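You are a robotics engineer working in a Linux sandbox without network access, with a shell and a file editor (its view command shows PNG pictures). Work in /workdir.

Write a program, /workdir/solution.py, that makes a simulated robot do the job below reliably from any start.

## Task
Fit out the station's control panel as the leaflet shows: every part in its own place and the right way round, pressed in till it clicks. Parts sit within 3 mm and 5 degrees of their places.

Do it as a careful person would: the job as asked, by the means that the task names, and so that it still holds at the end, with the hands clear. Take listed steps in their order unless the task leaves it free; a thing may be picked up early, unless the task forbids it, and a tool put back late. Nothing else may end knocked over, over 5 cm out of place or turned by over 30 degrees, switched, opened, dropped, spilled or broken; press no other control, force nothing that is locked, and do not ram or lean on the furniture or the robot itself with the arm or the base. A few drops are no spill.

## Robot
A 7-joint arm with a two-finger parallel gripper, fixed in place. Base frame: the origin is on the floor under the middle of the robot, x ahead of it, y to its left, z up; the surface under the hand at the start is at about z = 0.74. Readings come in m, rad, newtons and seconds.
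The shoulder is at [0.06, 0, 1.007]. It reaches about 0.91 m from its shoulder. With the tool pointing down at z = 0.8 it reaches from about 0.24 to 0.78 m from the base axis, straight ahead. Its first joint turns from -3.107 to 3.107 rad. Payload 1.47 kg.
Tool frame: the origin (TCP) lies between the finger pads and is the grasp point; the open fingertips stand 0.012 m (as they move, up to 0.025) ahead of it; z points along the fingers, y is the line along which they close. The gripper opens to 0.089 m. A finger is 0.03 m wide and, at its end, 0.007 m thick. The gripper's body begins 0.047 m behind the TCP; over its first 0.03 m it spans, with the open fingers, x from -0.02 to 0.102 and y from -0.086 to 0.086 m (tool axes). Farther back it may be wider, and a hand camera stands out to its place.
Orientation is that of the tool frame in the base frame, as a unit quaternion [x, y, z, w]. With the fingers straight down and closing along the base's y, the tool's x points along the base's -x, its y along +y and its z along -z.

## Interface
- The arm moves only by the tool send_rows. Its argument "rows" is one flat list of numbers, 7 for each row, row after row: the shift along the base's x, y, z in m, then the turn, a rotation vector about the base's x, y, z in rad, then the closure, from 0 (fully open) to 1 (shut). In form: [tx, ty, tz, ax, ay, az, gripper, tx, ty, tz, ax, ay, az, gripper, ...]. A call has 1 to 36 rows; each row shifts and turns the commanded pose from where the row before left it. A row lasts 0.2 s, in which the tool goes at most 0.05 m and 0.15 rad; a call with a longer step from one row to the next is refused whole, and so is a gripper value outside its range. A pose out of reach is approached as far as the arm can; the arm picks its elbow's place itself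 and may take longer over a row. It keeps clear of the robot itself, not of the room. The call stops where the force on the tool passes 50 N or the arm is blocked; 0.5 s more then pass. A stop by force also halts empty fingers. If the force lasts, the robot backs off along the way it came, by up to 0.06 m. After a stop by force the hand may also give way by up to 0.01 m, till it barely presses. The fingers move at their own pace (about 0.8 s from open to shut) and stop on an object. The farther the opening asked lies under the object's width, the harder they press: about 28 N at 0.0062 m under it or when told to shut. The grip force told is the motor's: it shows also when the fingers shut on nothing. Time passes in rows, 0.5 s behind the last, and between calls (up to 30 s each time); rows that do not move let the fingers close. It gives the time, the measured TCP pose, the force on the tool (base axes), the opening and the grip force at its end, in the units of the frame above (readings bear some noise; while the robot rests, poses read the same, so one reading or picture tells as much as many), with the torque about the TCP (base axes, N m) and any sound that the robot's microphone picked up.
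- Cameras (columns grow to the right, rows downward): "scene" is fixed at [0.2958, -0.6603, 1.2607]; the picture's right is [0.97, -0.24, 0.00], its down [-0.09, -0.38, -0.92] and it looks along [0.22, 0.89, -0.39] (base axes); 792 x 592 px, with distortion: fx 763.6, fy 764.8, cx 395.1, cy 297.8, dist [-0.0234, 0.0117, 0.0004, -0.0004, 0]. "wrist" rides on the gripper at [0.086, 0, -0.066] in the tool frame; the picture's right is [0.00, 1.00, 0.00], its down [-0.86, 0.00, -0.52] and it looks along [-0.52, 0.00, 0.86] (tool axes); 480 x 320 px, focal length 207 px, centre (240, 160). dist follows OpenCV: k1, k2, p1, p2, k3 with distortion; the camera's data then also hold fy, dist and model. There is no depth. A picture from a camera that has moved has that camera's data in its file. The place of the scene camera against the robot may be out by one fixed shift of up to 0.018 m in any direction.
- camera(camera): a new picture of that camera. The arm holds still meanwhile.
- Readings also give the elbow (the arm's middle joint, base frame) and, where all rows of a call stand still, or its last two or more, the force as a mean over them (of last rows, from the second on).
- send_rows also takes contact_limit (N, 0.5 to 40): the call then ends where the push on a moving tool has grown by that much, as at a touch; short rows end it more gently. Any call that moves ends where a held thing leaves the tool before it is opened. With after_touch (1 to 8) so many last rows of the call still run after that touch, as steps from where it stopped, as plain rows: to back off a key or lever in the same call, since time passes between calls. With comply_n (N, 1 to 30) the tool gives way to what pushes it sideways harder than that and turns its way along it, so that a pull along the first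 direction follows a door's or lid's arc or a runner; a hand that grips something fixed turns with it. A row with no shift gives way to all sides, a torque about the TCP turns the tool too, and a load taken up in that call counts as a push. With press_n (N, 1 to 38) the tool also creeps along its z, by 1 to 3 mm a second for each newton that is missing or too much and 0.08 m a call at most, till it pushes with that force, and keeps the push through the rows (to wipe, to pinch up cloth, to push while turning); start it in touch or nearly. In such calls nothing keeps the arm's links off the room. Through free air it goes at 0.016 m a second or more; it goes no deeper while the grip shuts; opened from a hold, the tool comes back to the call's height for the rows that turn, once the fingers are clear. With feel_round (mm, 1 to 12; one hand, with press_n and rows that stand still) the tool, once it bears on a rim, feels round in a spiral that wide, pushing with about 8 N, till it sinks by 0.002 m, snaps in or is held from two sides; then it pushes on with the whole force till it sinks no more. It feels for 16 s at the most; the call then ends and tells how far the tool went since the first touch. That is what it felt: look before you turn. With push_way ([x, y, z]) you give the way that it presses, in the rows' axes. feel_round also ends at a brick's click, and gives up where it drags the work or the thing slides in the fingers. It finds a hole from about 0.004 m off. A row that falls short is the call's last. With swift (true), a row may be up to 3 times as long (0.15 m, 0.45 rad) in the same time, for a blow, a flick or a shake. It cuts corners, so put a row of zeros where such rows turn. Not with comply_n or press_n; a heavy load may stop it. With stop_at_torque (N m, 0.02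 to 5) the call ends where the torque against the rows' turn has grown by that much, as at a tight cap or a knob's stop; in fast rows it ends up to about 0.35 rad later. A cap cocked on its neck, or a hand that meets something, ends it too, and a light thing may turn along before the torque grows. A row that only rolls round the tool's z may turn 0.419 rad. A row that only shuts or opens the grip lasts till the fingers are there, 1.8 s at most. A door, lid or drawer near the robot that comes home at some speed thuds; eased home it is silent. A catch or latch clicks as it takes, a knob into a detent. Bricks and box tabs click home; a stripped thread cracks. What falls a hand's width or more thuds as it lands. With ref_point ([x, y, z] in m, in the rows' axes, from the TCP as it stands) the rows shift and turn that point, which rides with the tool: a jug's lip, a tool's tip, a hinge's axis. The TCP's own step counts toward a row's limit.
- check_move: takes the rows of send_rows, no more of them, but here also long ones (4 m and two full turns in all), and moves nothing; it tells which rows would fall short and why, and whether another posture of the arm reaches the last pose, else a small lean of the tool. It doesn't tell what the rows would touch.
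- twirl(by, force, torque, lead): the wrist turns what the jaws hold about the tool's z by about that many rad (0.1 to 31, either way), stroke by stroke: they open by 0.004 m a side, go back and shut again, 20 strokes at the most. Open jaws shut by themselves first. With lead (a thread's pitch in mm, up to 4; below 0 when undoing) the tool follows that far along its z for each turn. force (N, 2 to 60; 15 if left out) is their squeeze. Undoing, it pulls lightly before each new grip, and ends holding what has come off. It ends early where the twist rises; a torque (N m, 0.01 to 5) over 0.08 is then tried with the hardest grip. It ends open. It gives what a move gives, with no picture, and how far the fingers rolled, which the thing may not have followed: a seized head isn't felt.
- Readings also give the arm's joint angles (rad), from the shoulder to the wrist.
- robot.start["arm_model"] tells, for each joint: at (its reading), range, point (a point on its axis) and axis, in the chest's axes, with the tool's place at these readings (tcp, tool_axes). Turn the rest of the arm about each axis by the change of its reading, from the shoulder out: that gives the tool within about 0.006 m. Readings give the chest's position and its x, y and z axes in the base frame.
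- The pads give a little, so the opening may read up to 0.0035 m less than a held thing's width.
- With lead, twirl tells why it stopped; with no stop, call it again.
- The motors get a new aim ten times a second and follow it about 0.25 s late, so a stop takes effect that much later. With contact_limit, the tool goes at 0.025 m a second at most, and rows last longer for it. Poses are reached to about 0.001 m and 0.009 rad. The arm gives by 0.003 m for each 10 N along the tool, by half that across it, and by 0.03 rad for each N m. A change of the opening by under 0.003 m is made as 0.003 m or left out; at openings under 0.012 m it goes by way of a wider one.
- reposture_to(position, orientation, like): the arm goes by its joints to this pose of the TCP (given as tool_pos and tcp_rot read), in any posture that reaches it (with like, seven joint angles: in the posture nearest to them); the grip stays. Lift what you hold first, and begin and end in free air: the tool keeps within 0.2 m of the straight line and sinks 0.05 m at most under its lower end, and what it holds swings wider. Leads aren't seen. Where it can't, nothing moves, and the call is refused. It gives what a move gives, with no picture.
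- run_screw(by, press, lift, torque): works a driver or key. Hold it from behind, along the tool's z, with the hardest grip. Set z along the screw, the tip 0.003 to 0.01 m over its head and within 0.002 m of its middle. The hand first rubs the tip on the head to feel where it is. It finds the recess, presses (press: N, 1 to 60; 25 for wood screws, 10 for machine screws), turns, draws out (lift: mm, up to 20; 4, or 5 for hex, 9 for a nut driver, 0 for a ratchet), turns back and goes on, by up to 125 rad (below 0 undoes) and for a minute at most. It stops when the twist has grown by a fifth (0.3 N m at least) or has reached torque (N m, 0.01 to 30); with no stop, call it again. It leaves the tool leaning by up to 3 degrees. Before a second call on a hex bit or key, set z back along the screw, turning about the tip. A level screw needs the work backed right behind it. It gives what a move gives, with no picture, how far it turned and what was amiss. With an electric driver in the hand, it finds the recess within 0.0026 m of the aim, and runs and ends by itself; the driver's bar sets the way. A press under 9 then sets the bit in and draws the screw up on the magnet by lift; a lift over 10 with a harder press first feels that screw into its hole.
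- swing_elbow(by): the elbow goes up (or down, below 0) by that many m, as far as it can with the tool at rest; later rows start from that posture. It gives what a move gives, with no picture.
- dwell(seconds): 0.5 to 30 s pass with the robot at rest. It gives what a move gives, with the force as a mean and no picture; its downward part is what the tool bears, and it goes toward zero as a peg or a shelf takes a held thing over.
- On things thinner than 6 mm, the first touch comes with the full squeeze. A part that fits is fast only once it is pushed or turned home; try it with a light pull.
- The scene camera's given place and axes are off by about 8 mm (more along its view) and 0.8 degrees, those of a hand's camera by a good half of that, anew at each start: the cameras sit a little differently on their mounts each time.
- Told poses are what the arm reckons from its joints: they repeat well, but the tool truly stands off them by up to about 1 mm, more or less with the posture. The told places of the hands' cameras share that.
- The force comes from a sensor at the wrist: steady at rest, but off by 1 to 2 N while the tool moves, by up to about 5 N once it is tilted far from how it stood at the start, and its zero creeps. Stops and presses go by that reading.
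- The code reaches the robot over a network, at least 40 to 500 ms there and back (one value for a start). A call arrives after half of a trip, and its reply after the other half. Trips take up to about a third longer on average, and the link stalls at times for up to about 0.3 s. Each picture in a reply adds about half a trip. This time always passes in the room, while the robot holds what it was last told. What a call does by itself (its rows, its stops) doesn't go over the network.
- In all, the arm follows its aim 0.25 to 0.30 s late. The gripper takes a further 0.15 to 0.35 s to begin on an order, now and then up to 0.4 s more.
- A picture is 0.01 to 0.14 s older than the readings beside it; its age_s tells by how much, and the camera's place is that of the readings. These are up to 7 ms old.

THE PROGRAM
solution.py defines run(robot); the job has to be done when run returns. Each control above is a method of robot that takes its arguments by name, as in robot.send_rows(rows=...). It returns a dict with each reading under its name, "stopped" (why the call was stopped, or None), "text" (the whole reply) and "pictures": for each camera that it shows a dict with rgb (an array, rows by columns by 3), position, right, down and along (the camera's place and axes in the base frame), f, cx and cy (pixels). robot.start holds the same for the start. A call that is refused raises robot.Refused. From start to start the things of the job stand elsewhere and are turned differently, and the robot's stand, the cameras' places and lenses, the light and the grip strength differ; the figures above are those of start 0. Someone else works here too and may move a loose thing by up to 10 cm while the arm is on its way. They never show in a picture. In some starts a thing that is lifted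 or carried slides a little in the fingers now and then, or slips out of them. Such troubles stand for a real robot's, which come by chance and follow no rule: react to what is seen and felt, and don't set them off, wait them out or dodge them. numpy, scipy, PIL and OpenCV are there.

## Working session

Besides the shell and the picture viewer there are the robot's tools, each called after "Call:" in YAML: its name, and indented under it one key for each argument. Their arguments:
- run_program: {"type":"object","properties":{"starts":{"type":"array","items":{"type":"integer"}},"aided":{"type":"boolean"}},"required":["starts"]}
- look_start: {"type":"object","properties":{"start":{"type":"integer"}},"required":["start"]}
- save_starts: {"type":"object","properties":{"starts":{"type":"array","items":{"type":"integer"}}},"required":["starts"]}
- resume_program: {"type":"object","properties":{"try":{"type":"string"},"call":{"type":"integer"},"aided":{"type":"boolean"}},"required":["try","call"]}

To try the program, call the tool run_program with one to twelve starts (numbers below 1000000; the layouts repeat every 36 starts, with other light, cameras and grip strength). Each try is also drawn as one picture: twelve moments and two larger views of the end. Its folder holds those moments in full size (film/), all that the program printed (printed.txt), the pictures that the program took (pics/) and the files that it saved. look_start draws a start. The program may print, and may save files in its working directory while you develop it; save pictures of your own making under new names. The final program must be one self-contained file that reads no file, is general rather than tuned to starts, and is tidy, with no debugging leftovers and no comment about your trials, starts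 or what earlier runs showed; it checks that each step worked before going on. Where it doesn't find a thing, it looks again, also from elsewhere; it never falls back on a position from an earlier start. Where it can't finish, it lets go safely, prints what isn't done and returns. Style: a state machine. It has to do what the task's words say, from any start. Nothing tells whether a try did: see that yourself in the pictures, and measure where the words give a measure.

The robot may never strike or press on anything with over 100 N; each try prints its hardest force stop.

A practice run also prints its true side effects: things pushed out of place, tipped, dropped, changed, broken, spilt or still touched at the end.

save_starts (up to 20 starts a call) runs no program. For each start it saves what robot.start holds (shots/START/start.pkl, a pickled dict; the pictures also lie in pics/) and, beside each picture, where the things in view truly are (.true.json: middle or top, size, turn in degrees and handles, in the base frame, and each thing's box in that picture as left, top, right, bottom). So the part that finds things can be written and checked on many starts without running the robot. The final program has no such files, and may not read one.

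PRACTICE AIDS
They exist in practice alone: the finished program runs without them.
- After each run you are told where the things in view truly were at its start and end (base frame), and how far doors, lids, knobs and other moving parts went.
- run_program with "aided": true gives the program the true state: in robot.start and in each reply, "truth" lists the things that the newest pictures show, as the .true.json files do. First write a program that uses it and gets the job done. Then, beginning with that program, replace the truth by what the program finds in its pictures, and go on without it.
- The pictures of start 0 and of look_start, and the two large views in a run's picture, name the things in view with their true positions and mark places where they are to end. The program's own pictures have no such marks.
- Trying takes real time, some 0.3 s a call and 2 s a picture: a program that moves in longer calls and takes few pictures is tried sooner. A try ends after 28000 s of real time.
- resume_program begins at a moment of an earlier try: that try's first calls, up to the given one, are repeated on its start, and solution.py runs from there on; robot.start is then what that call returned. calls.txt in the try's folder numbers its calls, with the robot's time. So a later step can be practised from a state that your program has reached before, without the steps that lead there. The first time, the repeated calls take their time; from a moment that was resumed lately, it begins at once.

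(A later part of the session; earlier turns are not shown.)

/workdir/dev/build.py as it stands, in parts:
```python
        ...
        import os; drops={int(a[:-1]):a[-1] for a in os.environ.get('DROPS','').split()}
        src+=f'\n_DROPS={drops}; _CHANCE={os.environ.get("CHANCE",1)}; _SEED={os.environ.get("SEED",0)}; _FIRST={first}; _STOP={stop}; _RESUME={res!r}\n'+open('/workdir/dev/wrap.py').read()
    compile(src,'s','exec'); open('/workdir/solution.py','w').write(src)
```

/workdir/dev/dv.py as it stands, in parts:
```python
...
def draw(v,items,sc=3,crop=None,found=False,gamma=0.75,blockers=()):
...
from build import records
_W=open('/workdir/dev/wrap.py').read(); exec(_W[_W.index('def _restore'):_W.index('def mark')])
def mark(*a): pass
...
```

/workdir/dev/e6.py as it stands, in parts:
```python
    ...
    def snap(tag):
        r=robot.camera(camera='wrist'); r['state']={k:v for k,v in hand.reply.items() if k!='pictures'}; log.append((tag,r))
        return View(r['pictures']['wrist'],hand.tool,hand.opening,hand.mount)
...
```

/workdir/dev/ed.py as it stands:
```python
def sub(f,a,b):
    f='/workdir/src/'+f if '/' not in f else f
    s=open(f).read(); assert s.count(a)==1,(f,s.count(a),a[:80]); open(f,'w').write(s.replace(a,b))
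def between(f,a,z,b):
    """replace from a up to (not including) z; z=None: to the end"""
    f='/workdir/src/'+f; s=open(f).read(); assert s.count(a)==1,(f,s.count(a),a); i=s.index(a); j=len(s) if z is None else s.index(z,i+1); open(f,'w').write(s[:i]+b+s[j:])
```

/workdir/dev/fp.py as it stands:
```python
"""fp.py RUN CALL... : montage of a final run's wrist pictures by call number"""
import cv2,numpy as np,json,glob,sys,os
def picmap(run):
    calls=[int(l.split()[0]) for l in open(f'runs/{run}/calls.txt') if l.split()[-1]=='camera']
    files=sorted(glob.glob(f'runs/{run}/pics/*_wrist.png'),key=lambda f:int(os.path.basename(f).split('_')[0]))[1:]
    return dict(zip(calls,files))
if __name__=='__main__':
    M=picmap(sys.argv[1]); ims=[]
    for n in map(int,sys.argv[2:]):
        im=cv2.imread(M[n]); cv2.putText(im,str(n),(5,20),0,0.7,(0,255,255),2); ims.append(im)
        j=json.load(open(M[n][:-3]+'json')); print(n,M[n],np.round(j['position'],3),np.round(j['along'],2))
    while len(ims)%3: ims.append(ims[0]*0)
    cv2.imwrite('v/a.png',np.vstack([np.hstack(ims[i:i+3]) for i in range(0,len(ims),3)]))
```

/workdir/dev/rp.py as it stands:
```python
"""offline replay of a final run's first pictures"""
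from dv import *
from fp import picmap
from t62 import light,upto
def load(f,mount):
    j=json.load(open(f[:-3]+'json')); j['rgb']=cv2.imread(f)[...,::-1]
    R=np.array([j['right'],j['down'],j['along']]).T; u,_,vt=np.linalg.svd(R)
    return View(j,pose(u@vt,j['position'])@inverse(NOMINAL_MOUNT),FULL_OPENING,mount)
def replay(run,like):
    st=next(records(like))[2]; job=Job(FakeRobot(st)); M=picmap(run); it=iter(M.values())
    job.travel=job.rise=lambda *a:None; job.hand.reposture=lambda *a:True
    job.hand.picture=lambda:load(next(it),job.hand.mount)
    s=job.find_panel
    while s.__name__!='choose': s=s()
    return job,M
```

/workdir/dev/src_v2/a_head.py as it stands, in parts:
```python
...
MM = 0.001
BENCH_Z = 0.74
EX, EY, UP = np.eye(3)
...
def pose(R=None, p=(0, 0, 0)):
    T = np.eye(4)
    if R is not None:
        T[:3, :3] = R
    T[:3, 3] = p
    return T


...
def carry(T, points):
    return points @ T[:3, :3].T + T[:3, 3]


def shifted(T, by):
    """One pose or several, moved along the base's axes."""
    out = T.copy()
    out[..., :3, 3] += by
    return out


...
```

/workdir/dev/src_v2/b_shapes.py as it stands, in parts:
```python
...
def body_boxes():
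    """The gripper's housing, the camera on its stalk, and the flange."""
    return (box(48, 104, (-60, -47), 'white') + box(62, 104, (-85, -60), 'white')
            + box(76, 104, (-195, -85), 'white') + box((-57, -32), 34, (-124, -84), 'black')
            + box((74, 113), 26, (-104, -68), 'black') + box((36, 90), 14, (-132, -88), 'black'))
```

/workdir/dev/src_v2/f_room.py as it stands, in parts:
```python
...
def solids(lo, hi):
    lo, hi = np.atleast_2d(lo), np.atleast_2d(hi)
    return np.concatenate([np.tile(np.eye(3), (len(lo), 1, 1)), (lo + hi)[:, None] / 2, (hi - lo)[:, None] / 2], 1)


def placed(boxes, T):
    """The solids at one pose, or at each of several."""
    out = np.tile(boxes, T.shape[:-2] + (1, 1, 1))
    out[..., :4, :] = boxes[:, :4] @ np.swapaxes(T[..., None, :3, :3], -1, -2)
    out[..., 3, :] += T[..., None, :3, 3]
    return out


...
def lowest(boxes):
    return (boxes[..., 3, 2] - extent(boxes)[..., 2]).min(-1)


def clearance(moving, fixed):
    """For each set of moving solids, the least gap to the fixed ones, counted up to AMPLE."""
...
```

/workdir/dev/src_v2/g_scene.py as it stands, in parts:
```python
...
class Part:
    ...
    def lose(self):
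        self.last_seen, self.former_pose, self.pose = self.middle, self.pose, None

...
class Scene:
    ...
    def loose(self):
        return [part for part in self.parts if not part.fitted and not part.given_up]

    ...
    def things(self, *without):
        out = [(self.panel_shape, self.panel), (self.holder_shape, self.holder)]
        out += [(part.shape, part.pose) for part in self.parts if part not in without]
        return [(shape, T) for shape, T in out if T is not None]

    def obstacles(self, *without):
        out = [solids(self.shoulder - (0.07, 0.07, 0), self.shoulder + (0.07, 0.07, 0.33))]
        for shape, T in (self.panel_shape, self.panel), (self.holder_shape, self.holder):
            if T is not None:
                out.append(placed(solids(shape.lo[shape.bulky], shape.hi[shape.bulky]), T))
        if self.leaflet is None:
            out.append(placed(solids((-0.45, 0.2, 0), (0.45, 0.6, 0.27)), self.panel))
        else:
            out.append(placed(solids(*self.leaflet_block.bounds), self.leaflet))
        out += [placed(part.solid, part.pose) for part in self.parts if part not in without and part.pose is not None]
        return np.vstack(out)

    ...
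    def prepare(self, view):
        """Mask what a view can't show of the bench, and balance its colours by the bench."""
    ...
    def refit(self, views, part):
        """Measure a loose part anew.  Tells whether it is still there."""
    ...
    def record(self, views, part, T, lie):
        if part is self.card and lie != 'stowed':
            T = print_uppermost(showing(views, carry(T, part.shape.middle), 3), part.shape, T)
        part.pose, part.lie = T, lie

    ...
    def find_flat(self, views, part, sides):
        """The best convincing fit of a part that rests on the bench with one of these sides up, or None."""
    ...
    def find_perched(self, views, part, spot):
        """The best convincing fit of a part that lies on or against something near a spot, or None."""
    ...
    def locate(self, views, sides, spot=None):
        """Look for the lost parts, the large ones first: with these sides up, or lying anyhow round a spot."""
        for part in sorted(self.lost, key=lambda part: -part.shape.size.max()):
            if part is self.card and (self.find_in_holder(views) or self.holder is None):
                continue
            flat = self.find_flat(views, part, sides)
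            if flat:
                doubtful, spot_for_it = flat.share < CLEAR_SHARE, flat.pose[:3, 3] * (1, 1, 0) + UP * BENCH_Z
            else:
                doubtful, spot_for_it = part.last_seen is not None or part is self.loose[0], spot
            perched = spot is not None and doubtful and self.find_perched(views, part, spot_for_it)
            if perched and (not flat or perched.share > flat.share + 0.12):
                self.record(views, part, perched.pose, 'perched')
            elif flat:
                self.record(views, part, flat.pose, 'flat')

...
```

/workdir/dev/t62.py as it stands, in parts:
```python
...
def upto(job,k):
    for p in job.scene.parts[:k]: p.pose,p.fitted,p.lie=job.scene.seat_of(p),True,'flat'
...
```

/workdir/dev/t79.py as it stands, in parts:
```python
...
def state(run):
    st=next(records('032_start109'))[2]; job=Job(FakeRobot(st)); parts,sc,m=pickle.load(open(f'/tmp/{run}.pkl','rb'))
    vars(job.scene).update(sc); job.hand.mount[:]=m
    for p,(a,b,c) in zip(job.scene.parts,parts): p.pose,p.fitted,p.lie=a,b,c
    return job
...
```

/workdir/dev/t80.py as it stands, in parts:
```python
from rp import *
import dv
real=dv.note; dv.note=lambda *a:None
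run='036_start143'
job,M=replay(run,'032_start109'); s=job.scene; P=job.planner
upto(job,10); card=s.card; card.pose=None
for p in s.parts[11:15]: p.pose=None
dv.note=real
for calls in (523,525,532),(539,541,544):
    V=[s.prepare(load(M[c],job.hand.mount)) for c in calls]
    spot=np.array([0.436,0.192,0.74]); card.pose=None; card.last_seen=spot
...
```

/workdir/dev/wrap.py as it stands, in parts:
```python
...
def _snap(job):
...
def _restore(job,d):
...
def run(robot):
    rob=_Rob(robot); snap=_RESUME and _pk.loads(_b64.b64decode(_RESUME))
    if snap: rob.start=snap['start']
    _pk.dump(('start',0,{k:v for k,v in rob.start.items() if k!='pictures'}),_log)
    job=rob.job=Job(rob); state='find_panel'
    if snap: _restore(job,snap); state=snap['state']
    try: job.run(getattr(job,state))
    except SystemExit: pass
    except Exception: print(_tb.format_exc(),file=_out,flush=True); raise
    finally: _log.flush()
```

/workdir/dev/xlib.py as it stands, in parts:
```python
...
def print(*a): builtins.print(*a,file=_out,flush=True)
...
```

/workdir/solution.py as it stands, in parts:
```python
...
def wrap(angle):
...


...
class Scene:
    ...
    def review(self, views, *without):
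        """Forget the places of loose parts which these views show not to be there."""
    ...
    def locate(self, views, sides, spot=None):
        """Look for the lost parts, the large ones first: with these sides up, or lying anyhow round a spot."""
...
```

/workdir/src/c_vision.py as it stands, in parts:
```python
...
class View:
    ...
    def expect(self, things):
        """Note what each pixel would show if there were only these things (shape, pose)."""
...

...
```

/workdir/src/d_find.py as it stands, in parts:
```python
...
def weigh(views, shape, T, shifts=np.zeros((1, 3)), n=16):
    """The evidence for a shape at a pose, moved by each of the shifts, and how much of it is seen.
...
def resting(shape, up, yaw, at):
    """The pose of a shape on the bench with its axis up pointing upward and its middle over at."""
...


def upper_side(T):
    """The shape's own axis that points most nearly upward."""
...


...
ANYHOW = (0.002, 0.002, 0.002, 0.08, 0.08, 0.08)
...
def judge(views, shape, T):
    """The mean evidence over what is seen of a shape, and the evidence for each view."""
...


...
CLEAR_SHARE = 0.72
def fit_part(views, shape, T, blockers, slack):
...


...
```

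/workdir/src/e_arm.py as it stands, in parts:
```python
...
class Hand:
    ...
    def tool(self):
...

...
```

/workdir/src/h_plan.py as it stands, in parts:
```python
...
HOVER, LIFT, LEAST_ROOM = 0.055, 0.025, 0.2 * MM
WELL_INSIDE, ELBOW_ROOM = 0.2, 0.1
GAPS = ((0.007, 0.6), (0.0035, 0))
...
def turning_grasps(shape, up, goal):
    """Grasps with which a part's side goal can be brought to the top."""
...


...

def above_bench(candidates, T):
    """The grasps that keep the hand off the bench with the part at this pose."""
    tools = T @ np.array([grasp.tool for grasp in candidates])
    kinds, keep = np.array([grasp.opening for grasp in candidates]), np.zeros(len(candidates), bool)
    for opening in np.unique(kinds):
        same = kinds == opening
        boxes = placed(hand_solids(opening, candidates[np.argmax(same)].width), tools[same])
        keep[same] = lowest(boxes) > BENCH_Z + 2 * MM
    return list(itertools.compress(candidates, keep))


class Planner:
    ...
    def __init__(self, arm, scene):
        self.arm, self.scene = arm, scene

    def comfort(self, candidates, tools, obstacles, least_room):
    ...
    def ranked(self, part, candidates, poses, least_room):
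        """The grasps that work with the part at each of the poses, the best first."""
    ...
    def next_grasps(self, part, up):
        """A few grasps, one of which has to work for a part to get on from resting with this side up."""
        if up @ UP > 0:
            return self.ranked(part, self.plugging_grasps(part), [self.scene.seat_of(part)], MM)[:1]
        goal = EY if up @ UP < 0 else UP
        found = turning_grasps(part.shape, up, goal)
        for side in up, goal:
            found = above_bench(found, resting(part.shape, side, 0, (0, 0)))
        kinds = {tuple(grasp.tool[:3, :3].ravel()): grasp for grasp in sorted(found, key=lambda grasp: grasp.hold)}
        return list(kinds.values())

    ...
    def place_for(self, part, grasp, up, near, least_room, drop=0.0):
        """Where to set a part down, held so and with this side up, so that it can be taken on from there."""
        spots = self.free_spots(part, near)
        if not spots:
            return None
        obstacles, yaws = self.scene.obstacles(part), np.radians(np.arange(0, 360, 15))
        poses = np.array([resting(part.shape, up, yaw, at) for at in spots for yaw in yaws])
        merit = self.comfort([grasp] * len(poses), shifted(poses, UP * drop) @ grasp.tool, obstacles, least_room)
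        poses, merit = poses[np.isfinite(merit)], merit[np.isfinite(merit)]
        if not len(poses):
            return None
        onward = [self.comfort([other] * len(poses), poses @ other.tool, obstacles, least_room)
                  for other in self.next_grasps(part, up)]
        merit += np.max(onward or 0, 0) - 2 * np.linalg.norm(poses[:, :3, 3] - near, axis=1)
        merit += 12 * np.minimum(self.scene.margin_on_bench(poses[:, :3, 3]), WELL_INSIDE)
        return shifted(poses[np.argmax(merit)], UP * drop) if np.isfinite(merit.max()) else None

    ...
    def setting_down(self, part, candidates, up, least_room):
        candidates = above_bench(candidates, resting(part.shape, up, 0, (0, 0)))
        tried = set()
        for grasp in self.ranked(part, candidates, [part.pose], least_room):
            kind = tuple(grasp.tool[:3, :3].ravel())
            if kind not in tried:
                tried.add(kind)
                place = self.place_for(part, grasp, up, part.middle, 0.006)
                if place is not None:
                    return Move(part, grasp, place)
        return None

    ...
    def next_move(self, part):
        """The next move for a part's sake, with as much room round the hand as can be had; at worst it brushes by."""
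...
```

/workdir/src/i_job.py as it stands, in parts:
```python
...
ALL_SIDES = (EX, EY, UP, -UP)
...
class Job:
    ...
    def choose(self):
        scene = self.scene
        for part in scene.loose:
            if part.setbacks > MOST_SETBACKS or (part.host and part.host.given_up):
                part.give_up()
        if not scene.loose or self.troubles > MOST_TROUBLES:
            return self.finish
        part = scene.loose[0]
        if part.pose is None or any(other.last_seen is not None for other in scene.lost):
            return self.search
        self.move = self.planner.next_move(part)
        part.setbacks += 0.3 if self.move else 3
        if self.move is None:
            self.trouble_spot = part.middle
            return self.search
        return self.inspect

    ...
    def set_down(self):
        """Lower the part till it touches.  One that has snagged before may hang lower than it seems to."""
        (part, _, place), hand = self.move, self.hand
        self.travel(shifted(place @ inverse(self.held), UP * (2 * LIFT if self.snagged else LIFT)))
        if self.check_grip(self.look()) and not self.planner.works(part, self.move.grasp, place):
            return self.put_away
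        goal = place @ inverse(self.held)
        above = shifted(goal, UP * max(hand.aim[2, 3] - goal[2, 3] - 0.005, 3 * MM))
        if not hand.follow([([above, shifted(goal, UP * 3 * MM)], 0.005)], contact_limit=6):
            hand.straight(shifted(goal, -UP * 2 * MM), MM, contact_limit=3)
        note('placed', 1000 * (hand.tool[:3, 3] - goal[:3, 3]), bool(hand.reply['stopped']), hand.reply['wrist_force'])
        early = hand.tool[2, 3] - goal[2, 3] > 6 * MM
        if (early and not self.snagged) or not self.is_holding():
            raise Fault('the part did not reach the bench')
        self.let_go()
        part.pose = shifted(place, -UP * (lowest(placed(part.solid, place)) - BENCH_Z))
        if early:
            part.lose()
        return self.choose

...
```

View /workdir/v/a.png

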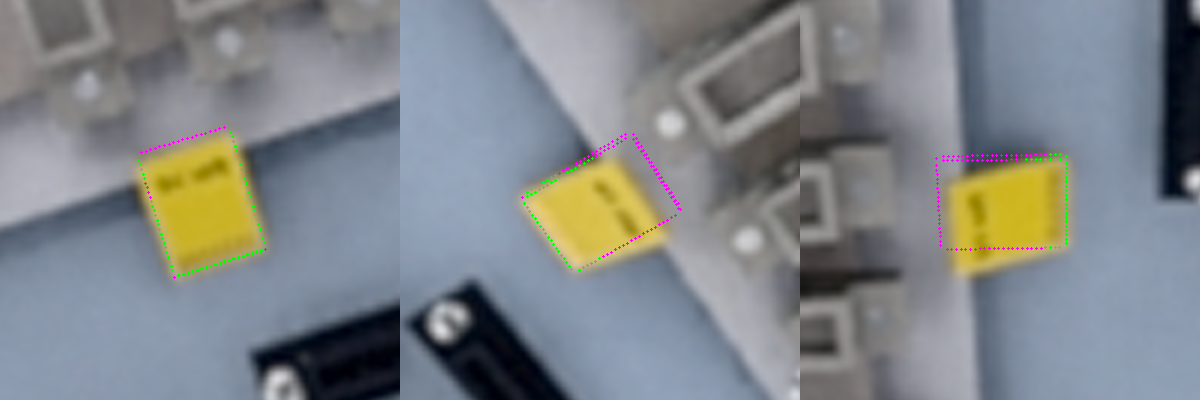

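```bash
cd /workdir && cat > dev/t81.py <<'EOF'
from t79 import *
run='036_start143'; M=picmap(run)
job=state(run); s=job.scene; P=job.planner; card=s.card
ims=[]
for calls in (523,525,532),(539,541,544):
    V=[s.prepare(load(M[c],job.hand.mount)) for c in calls]
    spot=np.array([0.436,0.192,0.74]); card.pose=None
    f=s.find_flat(V,card,ALL_SIDES); p=s.find_perched(V,card,spot)
    s.expect(V)
    for k in f,p: print(round(k.share,2),round(k.match,2),1e6*weigh(V,card.shape,k.pose,n=44)[0],carry(k.pose,card.shape.middle),k.pose[2,:3],clearance(placed(card.solid,k.pose[None]),s.obstacles()))
    s.record(V,card,p.pose,'perched')
    ims.append(np.hstack([draw(v,[(card.shape,card.pose)],sc=6,crop=300) for v in V]))
    t=time.time(); m=P.next_move(card); print(m and (m.part.name,m.grasp.width,m.grasp.dip,(card.pose@m.grasp.tool)[:3,2],upper_side(m.place)),time.time()-t)
cv2.imwrite('v/a.png',np.vstack(ims))
EOF
rm -f v/a.png; python dev/t81.py
```

```text
0.74 2.85 [5787.2289] [0.4373 0.1944 0.7419] [ 0.      1.     -0.0001] [0.0055]
0.94 2.94 [5727.1164] [0.4358 0.1933 0.7476] [-0.0335  0.8683  0.4948] [-0.0005]
('memory card', np.float64(0.024), np.float64(0.005), array([-0.1018, -0.1445, -0.9843]), array([0., 1., 0.])) 0.35348057746887207
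0.75 2.84 [5937.1618] [0.4372 0.1941 0.742 ] [-0.      1.     -0.0001] [0.0054]
0.94 2.93 [5937.0278] [0.4356 0.1933 0.7477] [ 0.045   0.8748 -0.4824] [-0.0006]
('memory card', np.float64(0.024), np.float64(0.005), array([-0.093 , -0.1532, -0.9838]), array([0., 1., 0.])) 0.3511984348297119
```

View /workdir/v/a.png

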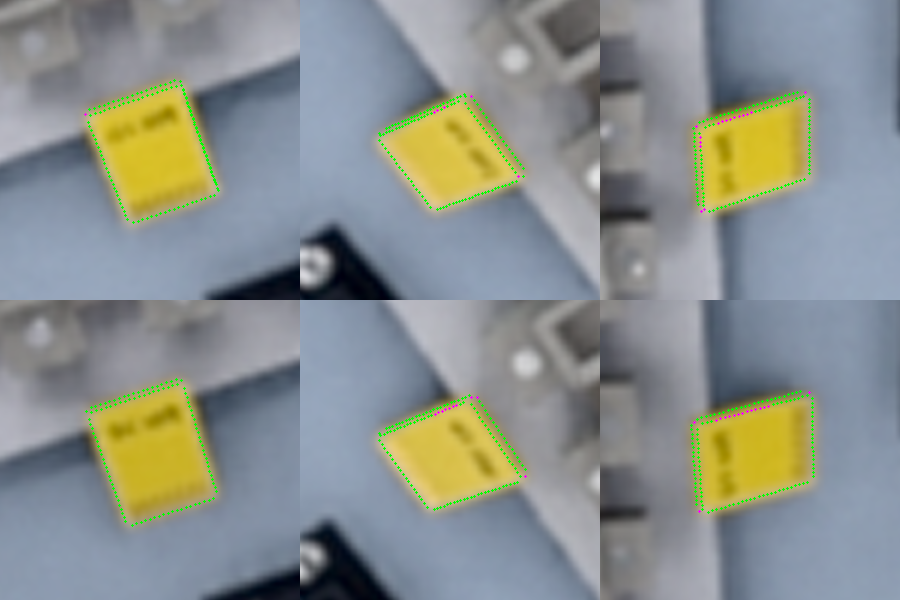

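```bash
cd /workdir && cat > /tmp/e.py <<'EOF'
import sys; sys.path.insert(0,'/workdir/dev')
from ed import *
sub('g_scene.py','''                doubtful, spot_for_it = flat.share < CLEAR_SHARE, flat.pose[:3, 3] * (1, 1, 0) + UP * BENCH_Z
''','''                may_lean = clearance(placed(part.solid, flat.pose[None]), self.obstacles())[0] < 0.01
                doubtful = flat.share < CLEAR_SHARE or may_lean
                spot_for_it = flat.pose[:3, 3] * (1, 1, 0) + UP * BENCH_Z
''')
sub('i_job.py','''            self.trouble_spot = part.middle
            return self.search''','''            part.lose()
            return self.search''')
sub('h_plan.py','''WELL_INSIDE, ELBOW_ROOM = 0.2, 0.1''','''WELL_INSIDE, ELBOW_ROOM, SETTING_ROOM = 0.2, 0.1, 0.006''')
sub('h_plan.py','''def above_bench(candidates, T):
    """The grasps that keep the hand off the bench with the part at this pose."""''','''def above_bench(candidates, T, housing_room=0.0):
    """The grasps that keep the hand off the bench with the part at this pose, its housing by so much more."""''')
sub('h_plan.py','''        keep[same] = lowest(boxes) > BENCH_Z + 2 * MM
''','''        keep[same] = np.minimum(lowest(boxes), lowest(boxes[:, :len(body_boxes())]) - housing_room) > BENCH_Z + 2 * MM
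''')
sub('h_plan.py','''        for side in up, goal:
            found = above_bench(found, resting(part.shape, side, 0, (0, 0)))
''','''        for side in up, goal:
            found = self.settable(part, found, side)
''')
sub('h_plan.py','''        candidates = above_bench(candidates, resting(part.shape, up, 0, (0, 0)))
        tried = set()
        for grasp in self.ranked(part, candidates, [part.pose], least_room):''','''        tried = set()
        for grasp in self.ranked(part, self.settable(part, candidates, up), [part.pose], least_room):''')
sub('h_plan.py','''part.middle, 0.006)''','''part.middle, SETTING_ROOM)''')
EOF
python /tmp/e.py; grep -n "above_bench" src/*.py
```

```text
src/h_plan.py:80:def above_bench(candidates, T, housing_room=0.0):
src/h_plan.py:112:            candidates = candidates and above_bench(candidates, T)
src/h_plan.py:179:                if above_bench([grasp], shifted(resting(part.shape, up, 0, (0, 0)), UP * drop)):
```

```bash
cd /workdir && cat > /tmp/e.py <<'EOF'
import sys; sys.path.insert(0,'/workdir/dev')
from ed import *
sub('h_plan.py','''def above_bench(candidates, T, housing_room=0.0):
    """The grasps that keep the hand off the bench with the part at this pose, its housing by so much more."""''','''def above_bench(candidates, T, housing_room=0.0):
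    """The grasps that keep the hand off the bench with the part at this pose."""''')
sub('h_plan.py','''        keep[same] = np.minimum(lowest(boxes), lowest(boxes[:, :len(body_boxes())]) - housing_room) > BENCH_Z + 2 * MM
    return list(itertools.compress(candidates, keep))
''','''        keep[same] = lowest(boxes) > BENCH_Z + 2 * MM
        keep[same] &= lowest(boxes[:, :len(body_boxes())]) > BENCH_Z + housing_room
    return list(itertools.compress(candidates, keep))


def settable(shape, candidates, up):
    """The grasps with which there is room enough to set a part on the bench with this side up."""
    return candidates and above_bench(candidates, resting(shape, up, 0, (0, 0)), SETTING_ROOM + 0.5 * MM)
''')
sub('h_plan.py','''self.settable(part, found, side)''','''settable(part.shape, found, side)''')
sub('h_plan.py','''self.settable(part, candidates, up)''','''settable(part.shape, candidates, up)''')
sub('h_plan.py','''        self.arm, self.scene = arm, scene
''','''        self.arm, self.scene, self.dice = arm, scene, np.random.default_rng(0)
''')
sub('h_plan.py','''        """Where to set a part down, held so and with this side up, so that it can be taken on from there."""
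''','''        """Where to set a part down, held so and with this side up, so that it can be taken on from there.

        After setbacks the choice varies, so as not to come back to the same place for ever.
        """
''')
sub('h_plan.py','''        return shifted(poses[np.argmax(merit)], UP * drop)''','''        merit += self.dice.normal(0, 0.1 * np.clip(part.setbacks - 2, 0, 2), len(merit))
        return shifted(poses[np.argmax(merit)], UP * drop)''')
EOF
python /tmp/e.py; cat > dev/t82.py <<'EOF'
from t79 import *
job=state('036_start137'); s=job.scene; P=job.planner
for k in (0,2,5,6,10,11,15):
    part=s.parts[k]; row=[]
    for up in (EX,EY,-UP):
        goal=EY if up@UP<0 else UP; a=b=turning_grasps(part.shape,up,goal)
        for side in up,goal:
            a=a and above_bench(a,resting(part.shape,side,0,(0,0))); b=settable(part.shape,b,side)
        def kinds(c):
            d={}
            for g in c: kk=tuple(np.round(g.tool[:3,:3].ravel(),3)); d[kk]=max(d.get(kk,-9),g.hold)
            return d
        A,B=kinds(a),kinds(b)
        row.append(' '.join('%.1f/%s'%(A[kk],'%.1f'%B[kk] if kk in B else '-') for kk in A))
    print(part.name[:14],' | '.join(row))
for run,k in ('036_start137',13),('034_start134',12):
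    job=state(run); part=job.scene.parts[k]; m=job.planner.next_move(part); print(run,upper_side(m.place),m.place[:3,3],m.grasp.hold)
EOF
python dev/t82.py; python dev/t80.py
```

```text
power module 2.6/2.6 2.6/2.6 2.6/2.6 2.6/2.4 2.6/2.6 2.6/2.6 | 2.6/2.6 2.6/2.6 2.6/2.6 2.6/2.6 2.6/2.6 2.6/2.6 | 2.6/2.6 2.6/2.6 2.6/2.6 2.6/2.6 2.6/2.6 2.6/2.6
input module 2.6/2.6 2.5/2.5 2.5/2.5 1.7/1.2 2.5/2.5 2.5/2.5 | 2.6/2.6 2.6/2.6 2.6/2.6 2.6/2.6 2.6/2.6 2.6/2.6 | 2.6/2.6 2.6/2.6 2.6/2.6 2.6/2.6 2.6/2.6 2.6/2.6
end module 2.2/2.2 2.2/2.2 2.0/1.7 1.2/- 1.9/1.9 1.9/1.9 | 2.6/2.6 2.6/2.6 2.6/2.3 2.6/2.5 2.6/2.6 2.6/2.6 | 2.6/2.6 2.6/2.6 2.6/2.5 1.9/1.4 2.5/2.5 2.5/2.5
terminal block 1.4/1.4 1.1/1.1 1.2/1.2 | 2.0/2.0 2.1/2.1 1.4/1.1 1.7/1.4 2.2/2.2 2.2/2.2 | 1.9/1.9 1.8/1.8 1.6/1.3 1.5/1.5 1.6/1.6
memory card 2.1/2.1 2.1/2.1 1.7/1.3 1.4/1.0 1.9/1.9 2.0/2.0 | -0.2/-0.2 -0.3/-0.3 | 
relay 1 2.1/2.1 2.1/2.1 1.9/1.9 1.3/- 1.8/1.8 1.9/1.9 | 2.6/2.6 2.4/2.4 2.3/2.2 1.7/1.3 2.3/2.3 2.3/2.3 | 2.2/2.2 2.3/2.3 1.7/1.3 2.0/1.6 2.4/2.4 2.4/2.4
purple fuse ca 1.3/1.3 1.2/1.2 1.1/1.1 1.1/1.1 | 2.0/2.0 2.0/2.0 1.5/1.1 1.5/1.2 2.0/2.0 2.0/2.0 | 1.9/1.9 1.7/1.7 1.5/1.5 1.5/1.5
036_start137 [0. 0. 1.] [0.6921 0.274  0.74  ] 1.4471890651986414
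034_start134 [0. 0. 1.] [0.6921 0.274  0.74  ] 1.4471890651986414
flat? relay 1 [0.442, 0.061, 0.751] [1.0, 0.0, 0.0] 2.567 0.878
flat? relay 2 [0.694, 0.041, 0.751] [1.0, 0.0, 0.0] 2.446 0.816
flat? relay 3 [0.58, 0.147, 0.75] [1.0, 0.0, 0.0] 2.542 0.852
holder [0.421, 0.14, 0.74] 0.51 [1.041, 0.001] [-2.832, -0.001]
flat? memory card [0.426, 0.183, 0.742] [0.0, 1.0, 0.0] 2.869 0.741
perched? memory card [0.436, 0.193, 0.752] [0.436, 0.193, 0.748] [0.033, 0.868, -0.495] 2.96 0.943 -0.002
ink [19.047, 114.892]
perched [0.4358 0.1933 0.7476] [-0.0335  0.8682  0.4951] [ 0.0727 -0.1147  0.0077]
holder [0.421, 0.14, 0.74] 0.55 [1.148, 0.001] [-2.815, -0.001]
flat? memory card [0.426, 0.183, 0.742] [0.0, 1.0, 0.0] 2.84 0.754
perched? memory card [0.436, 0.193, 0.752] [0.436, 0.193, 0.748] [0.044, -0.875, 0.482] 2.929 0.936 -0.002
ink [127.411, 21.812]
perched [0.4356 0.1933 0.7476] [ 0.0435 -0.8749  0.4824] [ 0.0726 -0.1149  0.0077]
memory card 0.38879895210266113
[[  60.8 -129.5    0.8]
 [  60.4 -101.5   16.3]
 [  60.9 -128.    -1.8]
 [  60.5 -100.    13.6]
 [  84.7 -129.8    1.9]
 [  84.4 -101.7   17.3]
 [  84.9 -128.3   -0.8]
 [  84.5 -100.3   14.7]]
```

Call:
save_starts:
  starts: [143]

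```text
shots/143: start.pkl, pics/000_scene.true.json, pics/000_wrist.true.json
```

```bash
cd /workdir && cat > dev/mkres.py <<'EOF'
"""mkres.py RUN CALL NFITTED STOP PICS... : dev build that resumes a final run, its state rebuilt from pictures"""
from rp import *
import dv,base64,build
from dv import _snap
dv.note=lambda *a:None
run,call,k,stop=sys.argv[1],*map(int,sys.argv[2:5])
job,M=replay(run,'032_start109'); s=job.scene; upto(job,k)
st=pickle.load(open(f'shots/{run.split("start")[1]}/start.pkl','rb')); st={a:b for a,b in st.items() if a!='pictures'}
V=[s.prepare(load(M[int(c)],job.hand.mount)) for c in sys.argv[5:]]
s.review(V); part=s.parts[k]
if part.pose is not None: part.lose()
s.locate(V,ALL_SIDES,part.last_seen*(1,1,0)+UP*BENCH_Z)
for p in s.loose: print(p.name,p.lie,p.pose is not None and p.middle); p.last_seen=None
part.lose()
for a in 'travel','rise': delattr(job,a)
d=_snap(job); d['reply']=None
res=base64.b64encode(pickle.dumps(dict(d,state='search',start=st))).decode()
w=open('dev/wrap.py').read().replace("    if snap: _restore(job,snap)","    if snap: snap['reply']=robot.start; snap['aim']=pose(Rotation.from_quat(robot.start['tcp_rot']).as_matrix(),robot.start['tool_pos']); _restore(job,snap)")
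open('solution.py','w').write(build.src+f'\n_DROPS={{}}; _CHANCE=1; _SEED=0; _FIRST={call}; _STOP={stop}; _RESUME={res!r}\n'+w)
EOF
sleep 5; ls shots/143; python dev/mkres.py 036_start143 523 10 11 523 525 532
```

```text
pics
start.pklTraceback (most recent call last):
  File "/workdir/dev/mkres.py", line 4, in <module>
    from dv import _snap
ImportError: cannot import name '_snap' from 'dv' (/workdir/dev/dv.py)
```

```bash
cd /workdir && sed -i "s/^from dv import _snap/_W=open('dev\/wrap.py').read(); exec(_W[_W.index('def _snap'):_W.index('def _restore')])/" dev/mkres.py && python dev/mkres.py 036_start143 523 10 11 523 525 532
```

```text
memory card perched [0.4358 0.1933 0.7476]
relay 1 flat [0.6788 0.0567 0.7505]
relay 2 flat [ 0.7752 -0.0914  0.7505]
relay 3 flat [0.4638 0.0634 0.7511]
relay 4 flat [0.5957 0.1313 0.7503]
purple fuse carrier flat [0.7422 0.1122 0.7471]
yellow fuse carrier flat [0.6835 0.3154 0.7472]
white fuse carrier flat [0.3692 0.1357 0.7472]
```

Call:
resume_program:
  try: "036_start143"
  call: 523

```text
start 143: the program ran to its end; ended at 1224 s after 84 calls; force stops 0; side effects: none; picture: runs/038_start143/film.png
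truly, at the start (base frame, m): power module middle [0.21, 0.294, 0.761], turned 129.0 degrees; processor module middle [0.245, 0.668, 0.761], turned 146.0 degrees; input module middle [0.174, 0.487, 0.754], turned 53.0 degrees; output module middle [0.317, 0.468, 0.754], turned -81.0 degrees; analogue module middle [0.353, 0.233, 0.754], turned -11.0 degrees; end module middle [0.273, 0.552, 0.752], turned 147.0 degrees; orange terminal block middle [0.621, 0.09, 0.748], turned -84.0 degrees; green terminal block middle [0.681, -0.078, 0.748], turned -33.0 degrees; red terminal block middle [0.574, 0.152, 0.748], turned -38.0 degrees; blue terminal block middle [0.535, 0.046, 0.748], turned -179.0 degrees; memory card middle [0.421, 0.138, 0.76], turned -45.0 degrees; plug-in relay middle [0.447, 0.161, 0.752], turned 71.0 degrees; plug-in relay middle [0.775, -0.093, 0.751], turned 122.0 degrees; plug-in relay middle [0.464, 0.062, 0.751], turned 7.0 degrees; plug-in relay middle [0.679, 0.055, 0.751], turned 133.0 degrees; purple fuse carrier middle [0.743, 0.111, 0.747], turned -15.0 degrees
truly, at the end (base frame, m): power module middle [0.434, 0.41, 0.796], turned -45.0 degrees; processor module middle [0.466, 0.379, 0.799], turned -44.0 degrees; input module middle [0.492, 0.353, 0.796], turned -45.0 degrees; output module middle [0.513, 0.332, 0.797], turned -45.0 degrees; analogue module middle [0.534, 0.31, 0.796], turned -45.0 degrees; end module middle [0.554, 0.29, 0.784], turned -45.0 degrees; orange terminal block middle [0.438, 0.413, 0.834], turned -45.0 degrees; green terminal block middle [0.495, 0.356, 0.834], turned -45.0 degrees; red terminal block middle [0.516, 0.335, 0.834], turned -45.0 degrees; blue terminal block middle [0.537, 0.314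, 0.834], turned -45.0 degrees; memory card middle [0.469, 0.383, 0.837], turned -45.0 degrees; plug-in relay middle [0.596, 0.13, 0.751], turned -45.0 degrees; plug-in relay middle [0.775, -0.093, 0.751], turned 122.0 degrees; plug-in relay middle [0.464, 0.062, 0.751], turned 7.0 degrees; plug-in relay middle [0.679, 0.055, 0.751], turned 133.0 degrees; purple fuse carrier middle [0.743, 0.111, 0.747], turned -15.0 degrees
```

```bash
cd /workdir && python dev/build.py final; grep -v "travel\|seat \|press\|eased" runs/038_start143/out.txt | cut -c1-130 | grep -v "^#" | head -40; cat > dev/t83.py <<'EOF'
from rp import *
import dv
real=dv.note; dv.note=lambda *a:None
run='036_start143'
job,M=replay(run,'032_start109'); s=job.scene; P=job.planner
upto(job,10); card=s.card; card.lose()
dv.note=real
V=[s.prepare(load(M[c],job.hand.mount)) for c in (418,420,427)]
s.review(V)
s.locate(V,ALL_SIDES,np.array([0.436,0.192,0.74]))
V=[s.prepare(load(M[c],job.hand.mount)) for c in (434,437)]; s.refit(V,card)
print(card.lie,card.middle,card.pose[2,:3])
v=s.prepare(load(M[439],job.hand.mount)); s.expect([v],card)
t,se=weigh([v],card.shape,card.pose,n=30); print(1e6*t,1e6*se,fit_part([v],card.shape,card.pose,s.things(card),card.slack).share)
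for p in s.loose[1:5]:
    print(p.name,p.lie,p.middle)
    if np.linalg.norm(p.middle-card.middle)<0.05: r=p
T=r.pose; s.review([v],r); print(s.refit([v],r))
cv2.imwrite('v/a.png',np.hstack([draw(w,[(card.shape,card.pose if card.pose is not None else card.former_pose),(r.shape,T)],sc=4,crop=400) for w in V+[v]]))
EOF
rm -f v/a.png; python dev/t83.py
```

```text
    refit white fuse carrier flat [0.001 0.012] [1 0 0] 1.96 0.77
    holder [0.421 0.139 0.74] 0.56 [1.165 0.001] [-2.816 -0.001]
    flat? memory card [0.449 0.204 0.742] [0 1 0] 2.80 0.67
    flat? memory card [0.449 0.204 0.742] [0 1 0] 2.80 0.67
    flat? memory card [0.449 0.204 0.742] [0 1 0] 2.80 0.67
    flat? memory card [0.449 0.204 0.742] [0 1 0] 2.80 0.67
    flat? memory card [0.449 0.204 0.742] [0 1 0] 2.80 0.67
    flat? memory card [0.426 0.182 0.742] [0 1 0] 2.80 0.67
    flat? memory card [0.449 0.204 0.742] [0 1 0] 2.80 0.67
    flat? memory card [0.426 0.182 0.742] [0 1 0] 2.80 0.67
    flat? memory card [0.426 0.182 0.742] [0 1 0] 2.80 0.67
    flat? memory card [0.426 0.182 0.742] [0 1 0] 2.80 0.67
    perched? memory card [0.435 0.19 0.752] [0.436 0.192 0.749] [0.036 -0.87 0.491] 2.93 0.93 -0.0008737
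    ink [118.451 22.31]
       ways [0.95 0.95 0.95 0.95]
    refit memory card perched [0.002 0.031] [-0 -1 -0] 2.97 0.95
    ink [0 0]
    move memory card perched [-0 -1 -0] [-0 -1 -0] -0.01948
       ways [0.98 0.98 0.98 0.98]
    refit memory card perched [0.001 0.025] [-0 -1 -0] 3.00 0.98
    ink [53.659 2.222]
    down [0.077 -0.612 -0.388] 0.004273
    dip [0.377 -0.512 -4.988] None [-1 -0.6 1]
    width 0.0239 0.024 27.10
    grip 2.07 [-0.038 -0.053 1.248] -1.34 [0.9 0.38 0.23] 
    placed [0.499 -0.647 0.375] True [-1.1 -1.7 0.1]
    move memory card flat [-0 -1 -0] [0 0 1] -0.22
       ways [0.97 0.97 0.97 0.97]
    refit memory card flat [0.002 0.004] [-0 -1 -0] 2.80 0.97
    ink [49.77 6.153]
    down [-0.068 -0.149 -0.156] 0.005298
    dip [0.132 0.051 -4.456] stopped in row 12: the force on the tool changed by as much as was asked; the commanded pose now lies
    width 0.0239 0.024 27.40
    grip 0.90 [0.197 0 -0.541] -2.09 [0.93 0.4 0.4] 
    placed [1.017 -0.621 0.286] True [-0.6 -1.1 0.2]
    move memory card flat [0 0 1] plug 3.14
       ways [0.3 0.3 0.3 0.3]
       ways [0.28 0.28 0.28 0.28]
       ways [0.54 0.54 0.54 0.54]
       ways [0.54 0.54 0.54 0.54]
holder [0.421, 0.14, 0.74] 0.409 [0.721, 0.001] [-2.855, -0.001]
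flat? memory card [0.446, 0.207, 0.742] [0.0, 1.0, 0.0] 2.881 0.909
perched? memory card [0.45, 0.199, 0.758] [0.455, 0.196, 0.745] [-0.301, 0.946, 0.12] 2.885 0.955 -0.006
ink [254.051, 252.013]
refit memory card flat [0.003, 0.09] [0.0, 1.0, 0.0] 2.956 0.759
ink [108.979, 86.586]
flat [0.4572 0.1941 0.7415] [-0.  1.  0.]
[-783.4177] [382.761] 0.0
relay 1 flat [0.6788 0.0567 0.7505]
relay 2 flat [ 0.7752 -0.0914  0.7505]
relay 3 flat [0.4638 0.0634 0.7511]
relay 4 flat [0.4465 0.1629 0.7511]
missing memory card -2.047
refit relay 4 flat [0.001, 0.03] [1.0, 0.0, 0.0] 2.167 0.798
True
```

View /workdir/v/a.png

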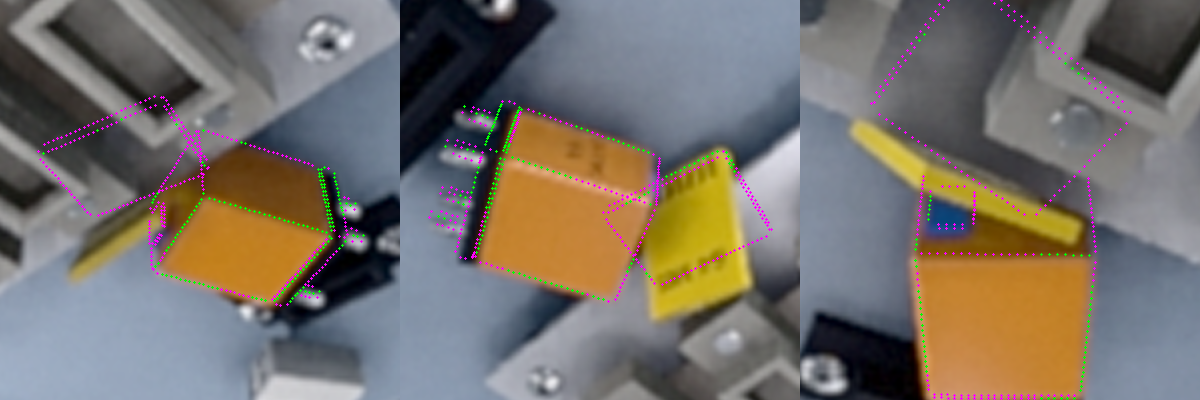

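```bash
cd /workdir && cat > /tmp/e.py <<'EOF'
import sys; sys.path.insert(0,'/workdir/dev')
from ed import *
sub('g_scene.py','''solids(shape.lo[shape.bulky], shape.hi[shape.bulky]), T))
        if self.leaflet''','''solids(shape.lo[shape.bulky] * (1, 1, 0), shape.hi[shape.bulky]), T))
        if self.leaflet''')
EOF
python /tmp/e.py; cat > dev/t84.py <<'EOF'
from rp import *
import dv
real=dv.note; dv.note=lambda *a:None
run='036_start143'
job,M=replay(run,'032_start109'); s=job.scene; P=job.planner
upto(job,10); card=s.card; card.lose()
dv.note=real
fp_=dv.fit_part; ims=[]
def spy(views,shape,T,blockers,slack):
    f=fp_(views,shape,T,blockers,slack)
    if slack is ANYHOW:
        print('   ',carry(f.pose,shape.middle),f.pose[2,:3],'%.2f %.2f w%.0f'%(f.share,f.match,1e6*judge(views,shape,f.pose)[1]),clearance(placed(card.solid,f.pose[None]),s.obstacles()))
    return f
dv.fit_part=spy
for calls in (418,420,427),(441,443,445):
    V=[s.prepare(load(M[c],job.hand.mount)) for c in calls]; card.pose=None
    s.locate(V,ALL_SIDES,np.array([0.436,0.192,0.74]))
    if card.pose is not None: ims.append(np.hstack([draw(w,[(card.shape,card.pose)],sc=6,crop=300) for w in V]))
if ims: cv2.imwrite('v/a.png',np.vstack(ims))
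EOF
rm -f v/a.png; python dev/t84.py
```

```text
holder [0.421, 0.14, 0.74] 0.409 [0.721, 0.001] [-2.855, -0.001]
flat? memory card [0.446, 0.207, 0.742] [0.0, 1.0, 0.0] 2.881 0.909
    [0.4511 0.1949 0.7562] [-0.2379  0.4442 -0.8638] 0.84 2.94 w759 [-0.0021]
    [0.454  0.1917 0.757 ] [ 0.8326 -0.5219  0.1854] 0.74 2.49 w739 [-0.0061]
    [0.4548 0.1954 0.7442] [ 0.5584  0.8218 -0.1134] 0.90 2.87 w991 [-0.0085]
    [0.4553 0.1956 0.7453] [-0.3468  0.9279  0.1365] 0.91 2.88 w985 [-0.0098]
    [0.4553 0.1959 0.7453] [ 0.3906  0.9009 -0.1892] 0.88 2.88 w988 [-0.0109]
    [0.4525 0.1936 0.757 ] [0.8559 0.517  0.0145] 0.61 2.63 w806 [-0.0053]
    [0.4554 0.1959 0.7447] [-0.3009  0.9461  0.1198] 0.95 2.89 w971 [-0.0091]
    [0.4554 0.1959 0.7447] [-0.3009 -0.9461 -0.1198] 0.95 2.89 w974 [-0.0091]
    [0.4554 0.1959 0.7447] [ 0.3009  0.9461 -0.1198] 0.95 2.88 w972 [-0.0091]
    [0.4554 0.1959 0.7447] [ 0.3009 -0.9461  0.1198] 0.95 2.89 w975 [-0.0091]
perched? memory card [0.45, 0.199, 0.758] [0.455, 0.196, 0.745] [-0.301, 0.946, 0.12] 2.885 0.955 -0.009
ink [254.051, 252.013]
holder [0.421, 0.14, 0.74] 0.454 [1.212, 0.001] [-2.846, -0.001]
flat? memory card [0.445, 0.208, 0.742] [0.0, 1.0, 0.0] 2.866 0.849
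    [0.4546 0.1968 0.7449] [ 0.3081  0.9514 -0.0009] 0.91 2.88 w1245 [-0.0081]
    [0.4548 0.1968 0.745 ] [-0.2875  0.9577  0.0138] 0.92 2.88 w1242 [-0.008]
    [0.4551 0.1958 0.7473] [-0.1418 -0.9868 -0.0783] 0.89 2.87 w1234 [-0.009]
    [0.4545 0.1943 0.7492] [ 0.1918  0.9642 -0.1831] 0.53 2.62 w1192 [-0.0094]
    [0.4509 0.1951 0.756 ] [ 0.2533 -0.4145 -0.8741] 0.83 2.92 w1015 [-0.0013]
    [0.454  0.1972 0.7476] [ 0.2408  0.9417 -0.2351] 0.76 2.78 w1220 [-0.0123]
    [0.4549 0.1966 0.7446] [-0.2314  0.9728  0.0067] 0.93 2.88 w1237 [-0.0075]
    [0.4549 0.1966 0.7446] [-0.2314 -0.9728 -0.0067] 0.93 2.88 w1247 [-0.0075]
    [0.4549 0.1966 0.7446] [ 0.2314  0.9728 -0.0067] 0.93 2.88 w1234 [-0.0075]
    [0.4549 0.1966 0.7446] [ 0.2314 -0.9728  0.0067] 0.93 2.88 w1236 [-0.0075]
perched? memory card [0.449, 0.194, 0.758] [0.455, 0.197, 0.745] [-0.231, 0.973, 0.007] 2.885 0.926 -0.007
ink [142.694, 164.97]
```

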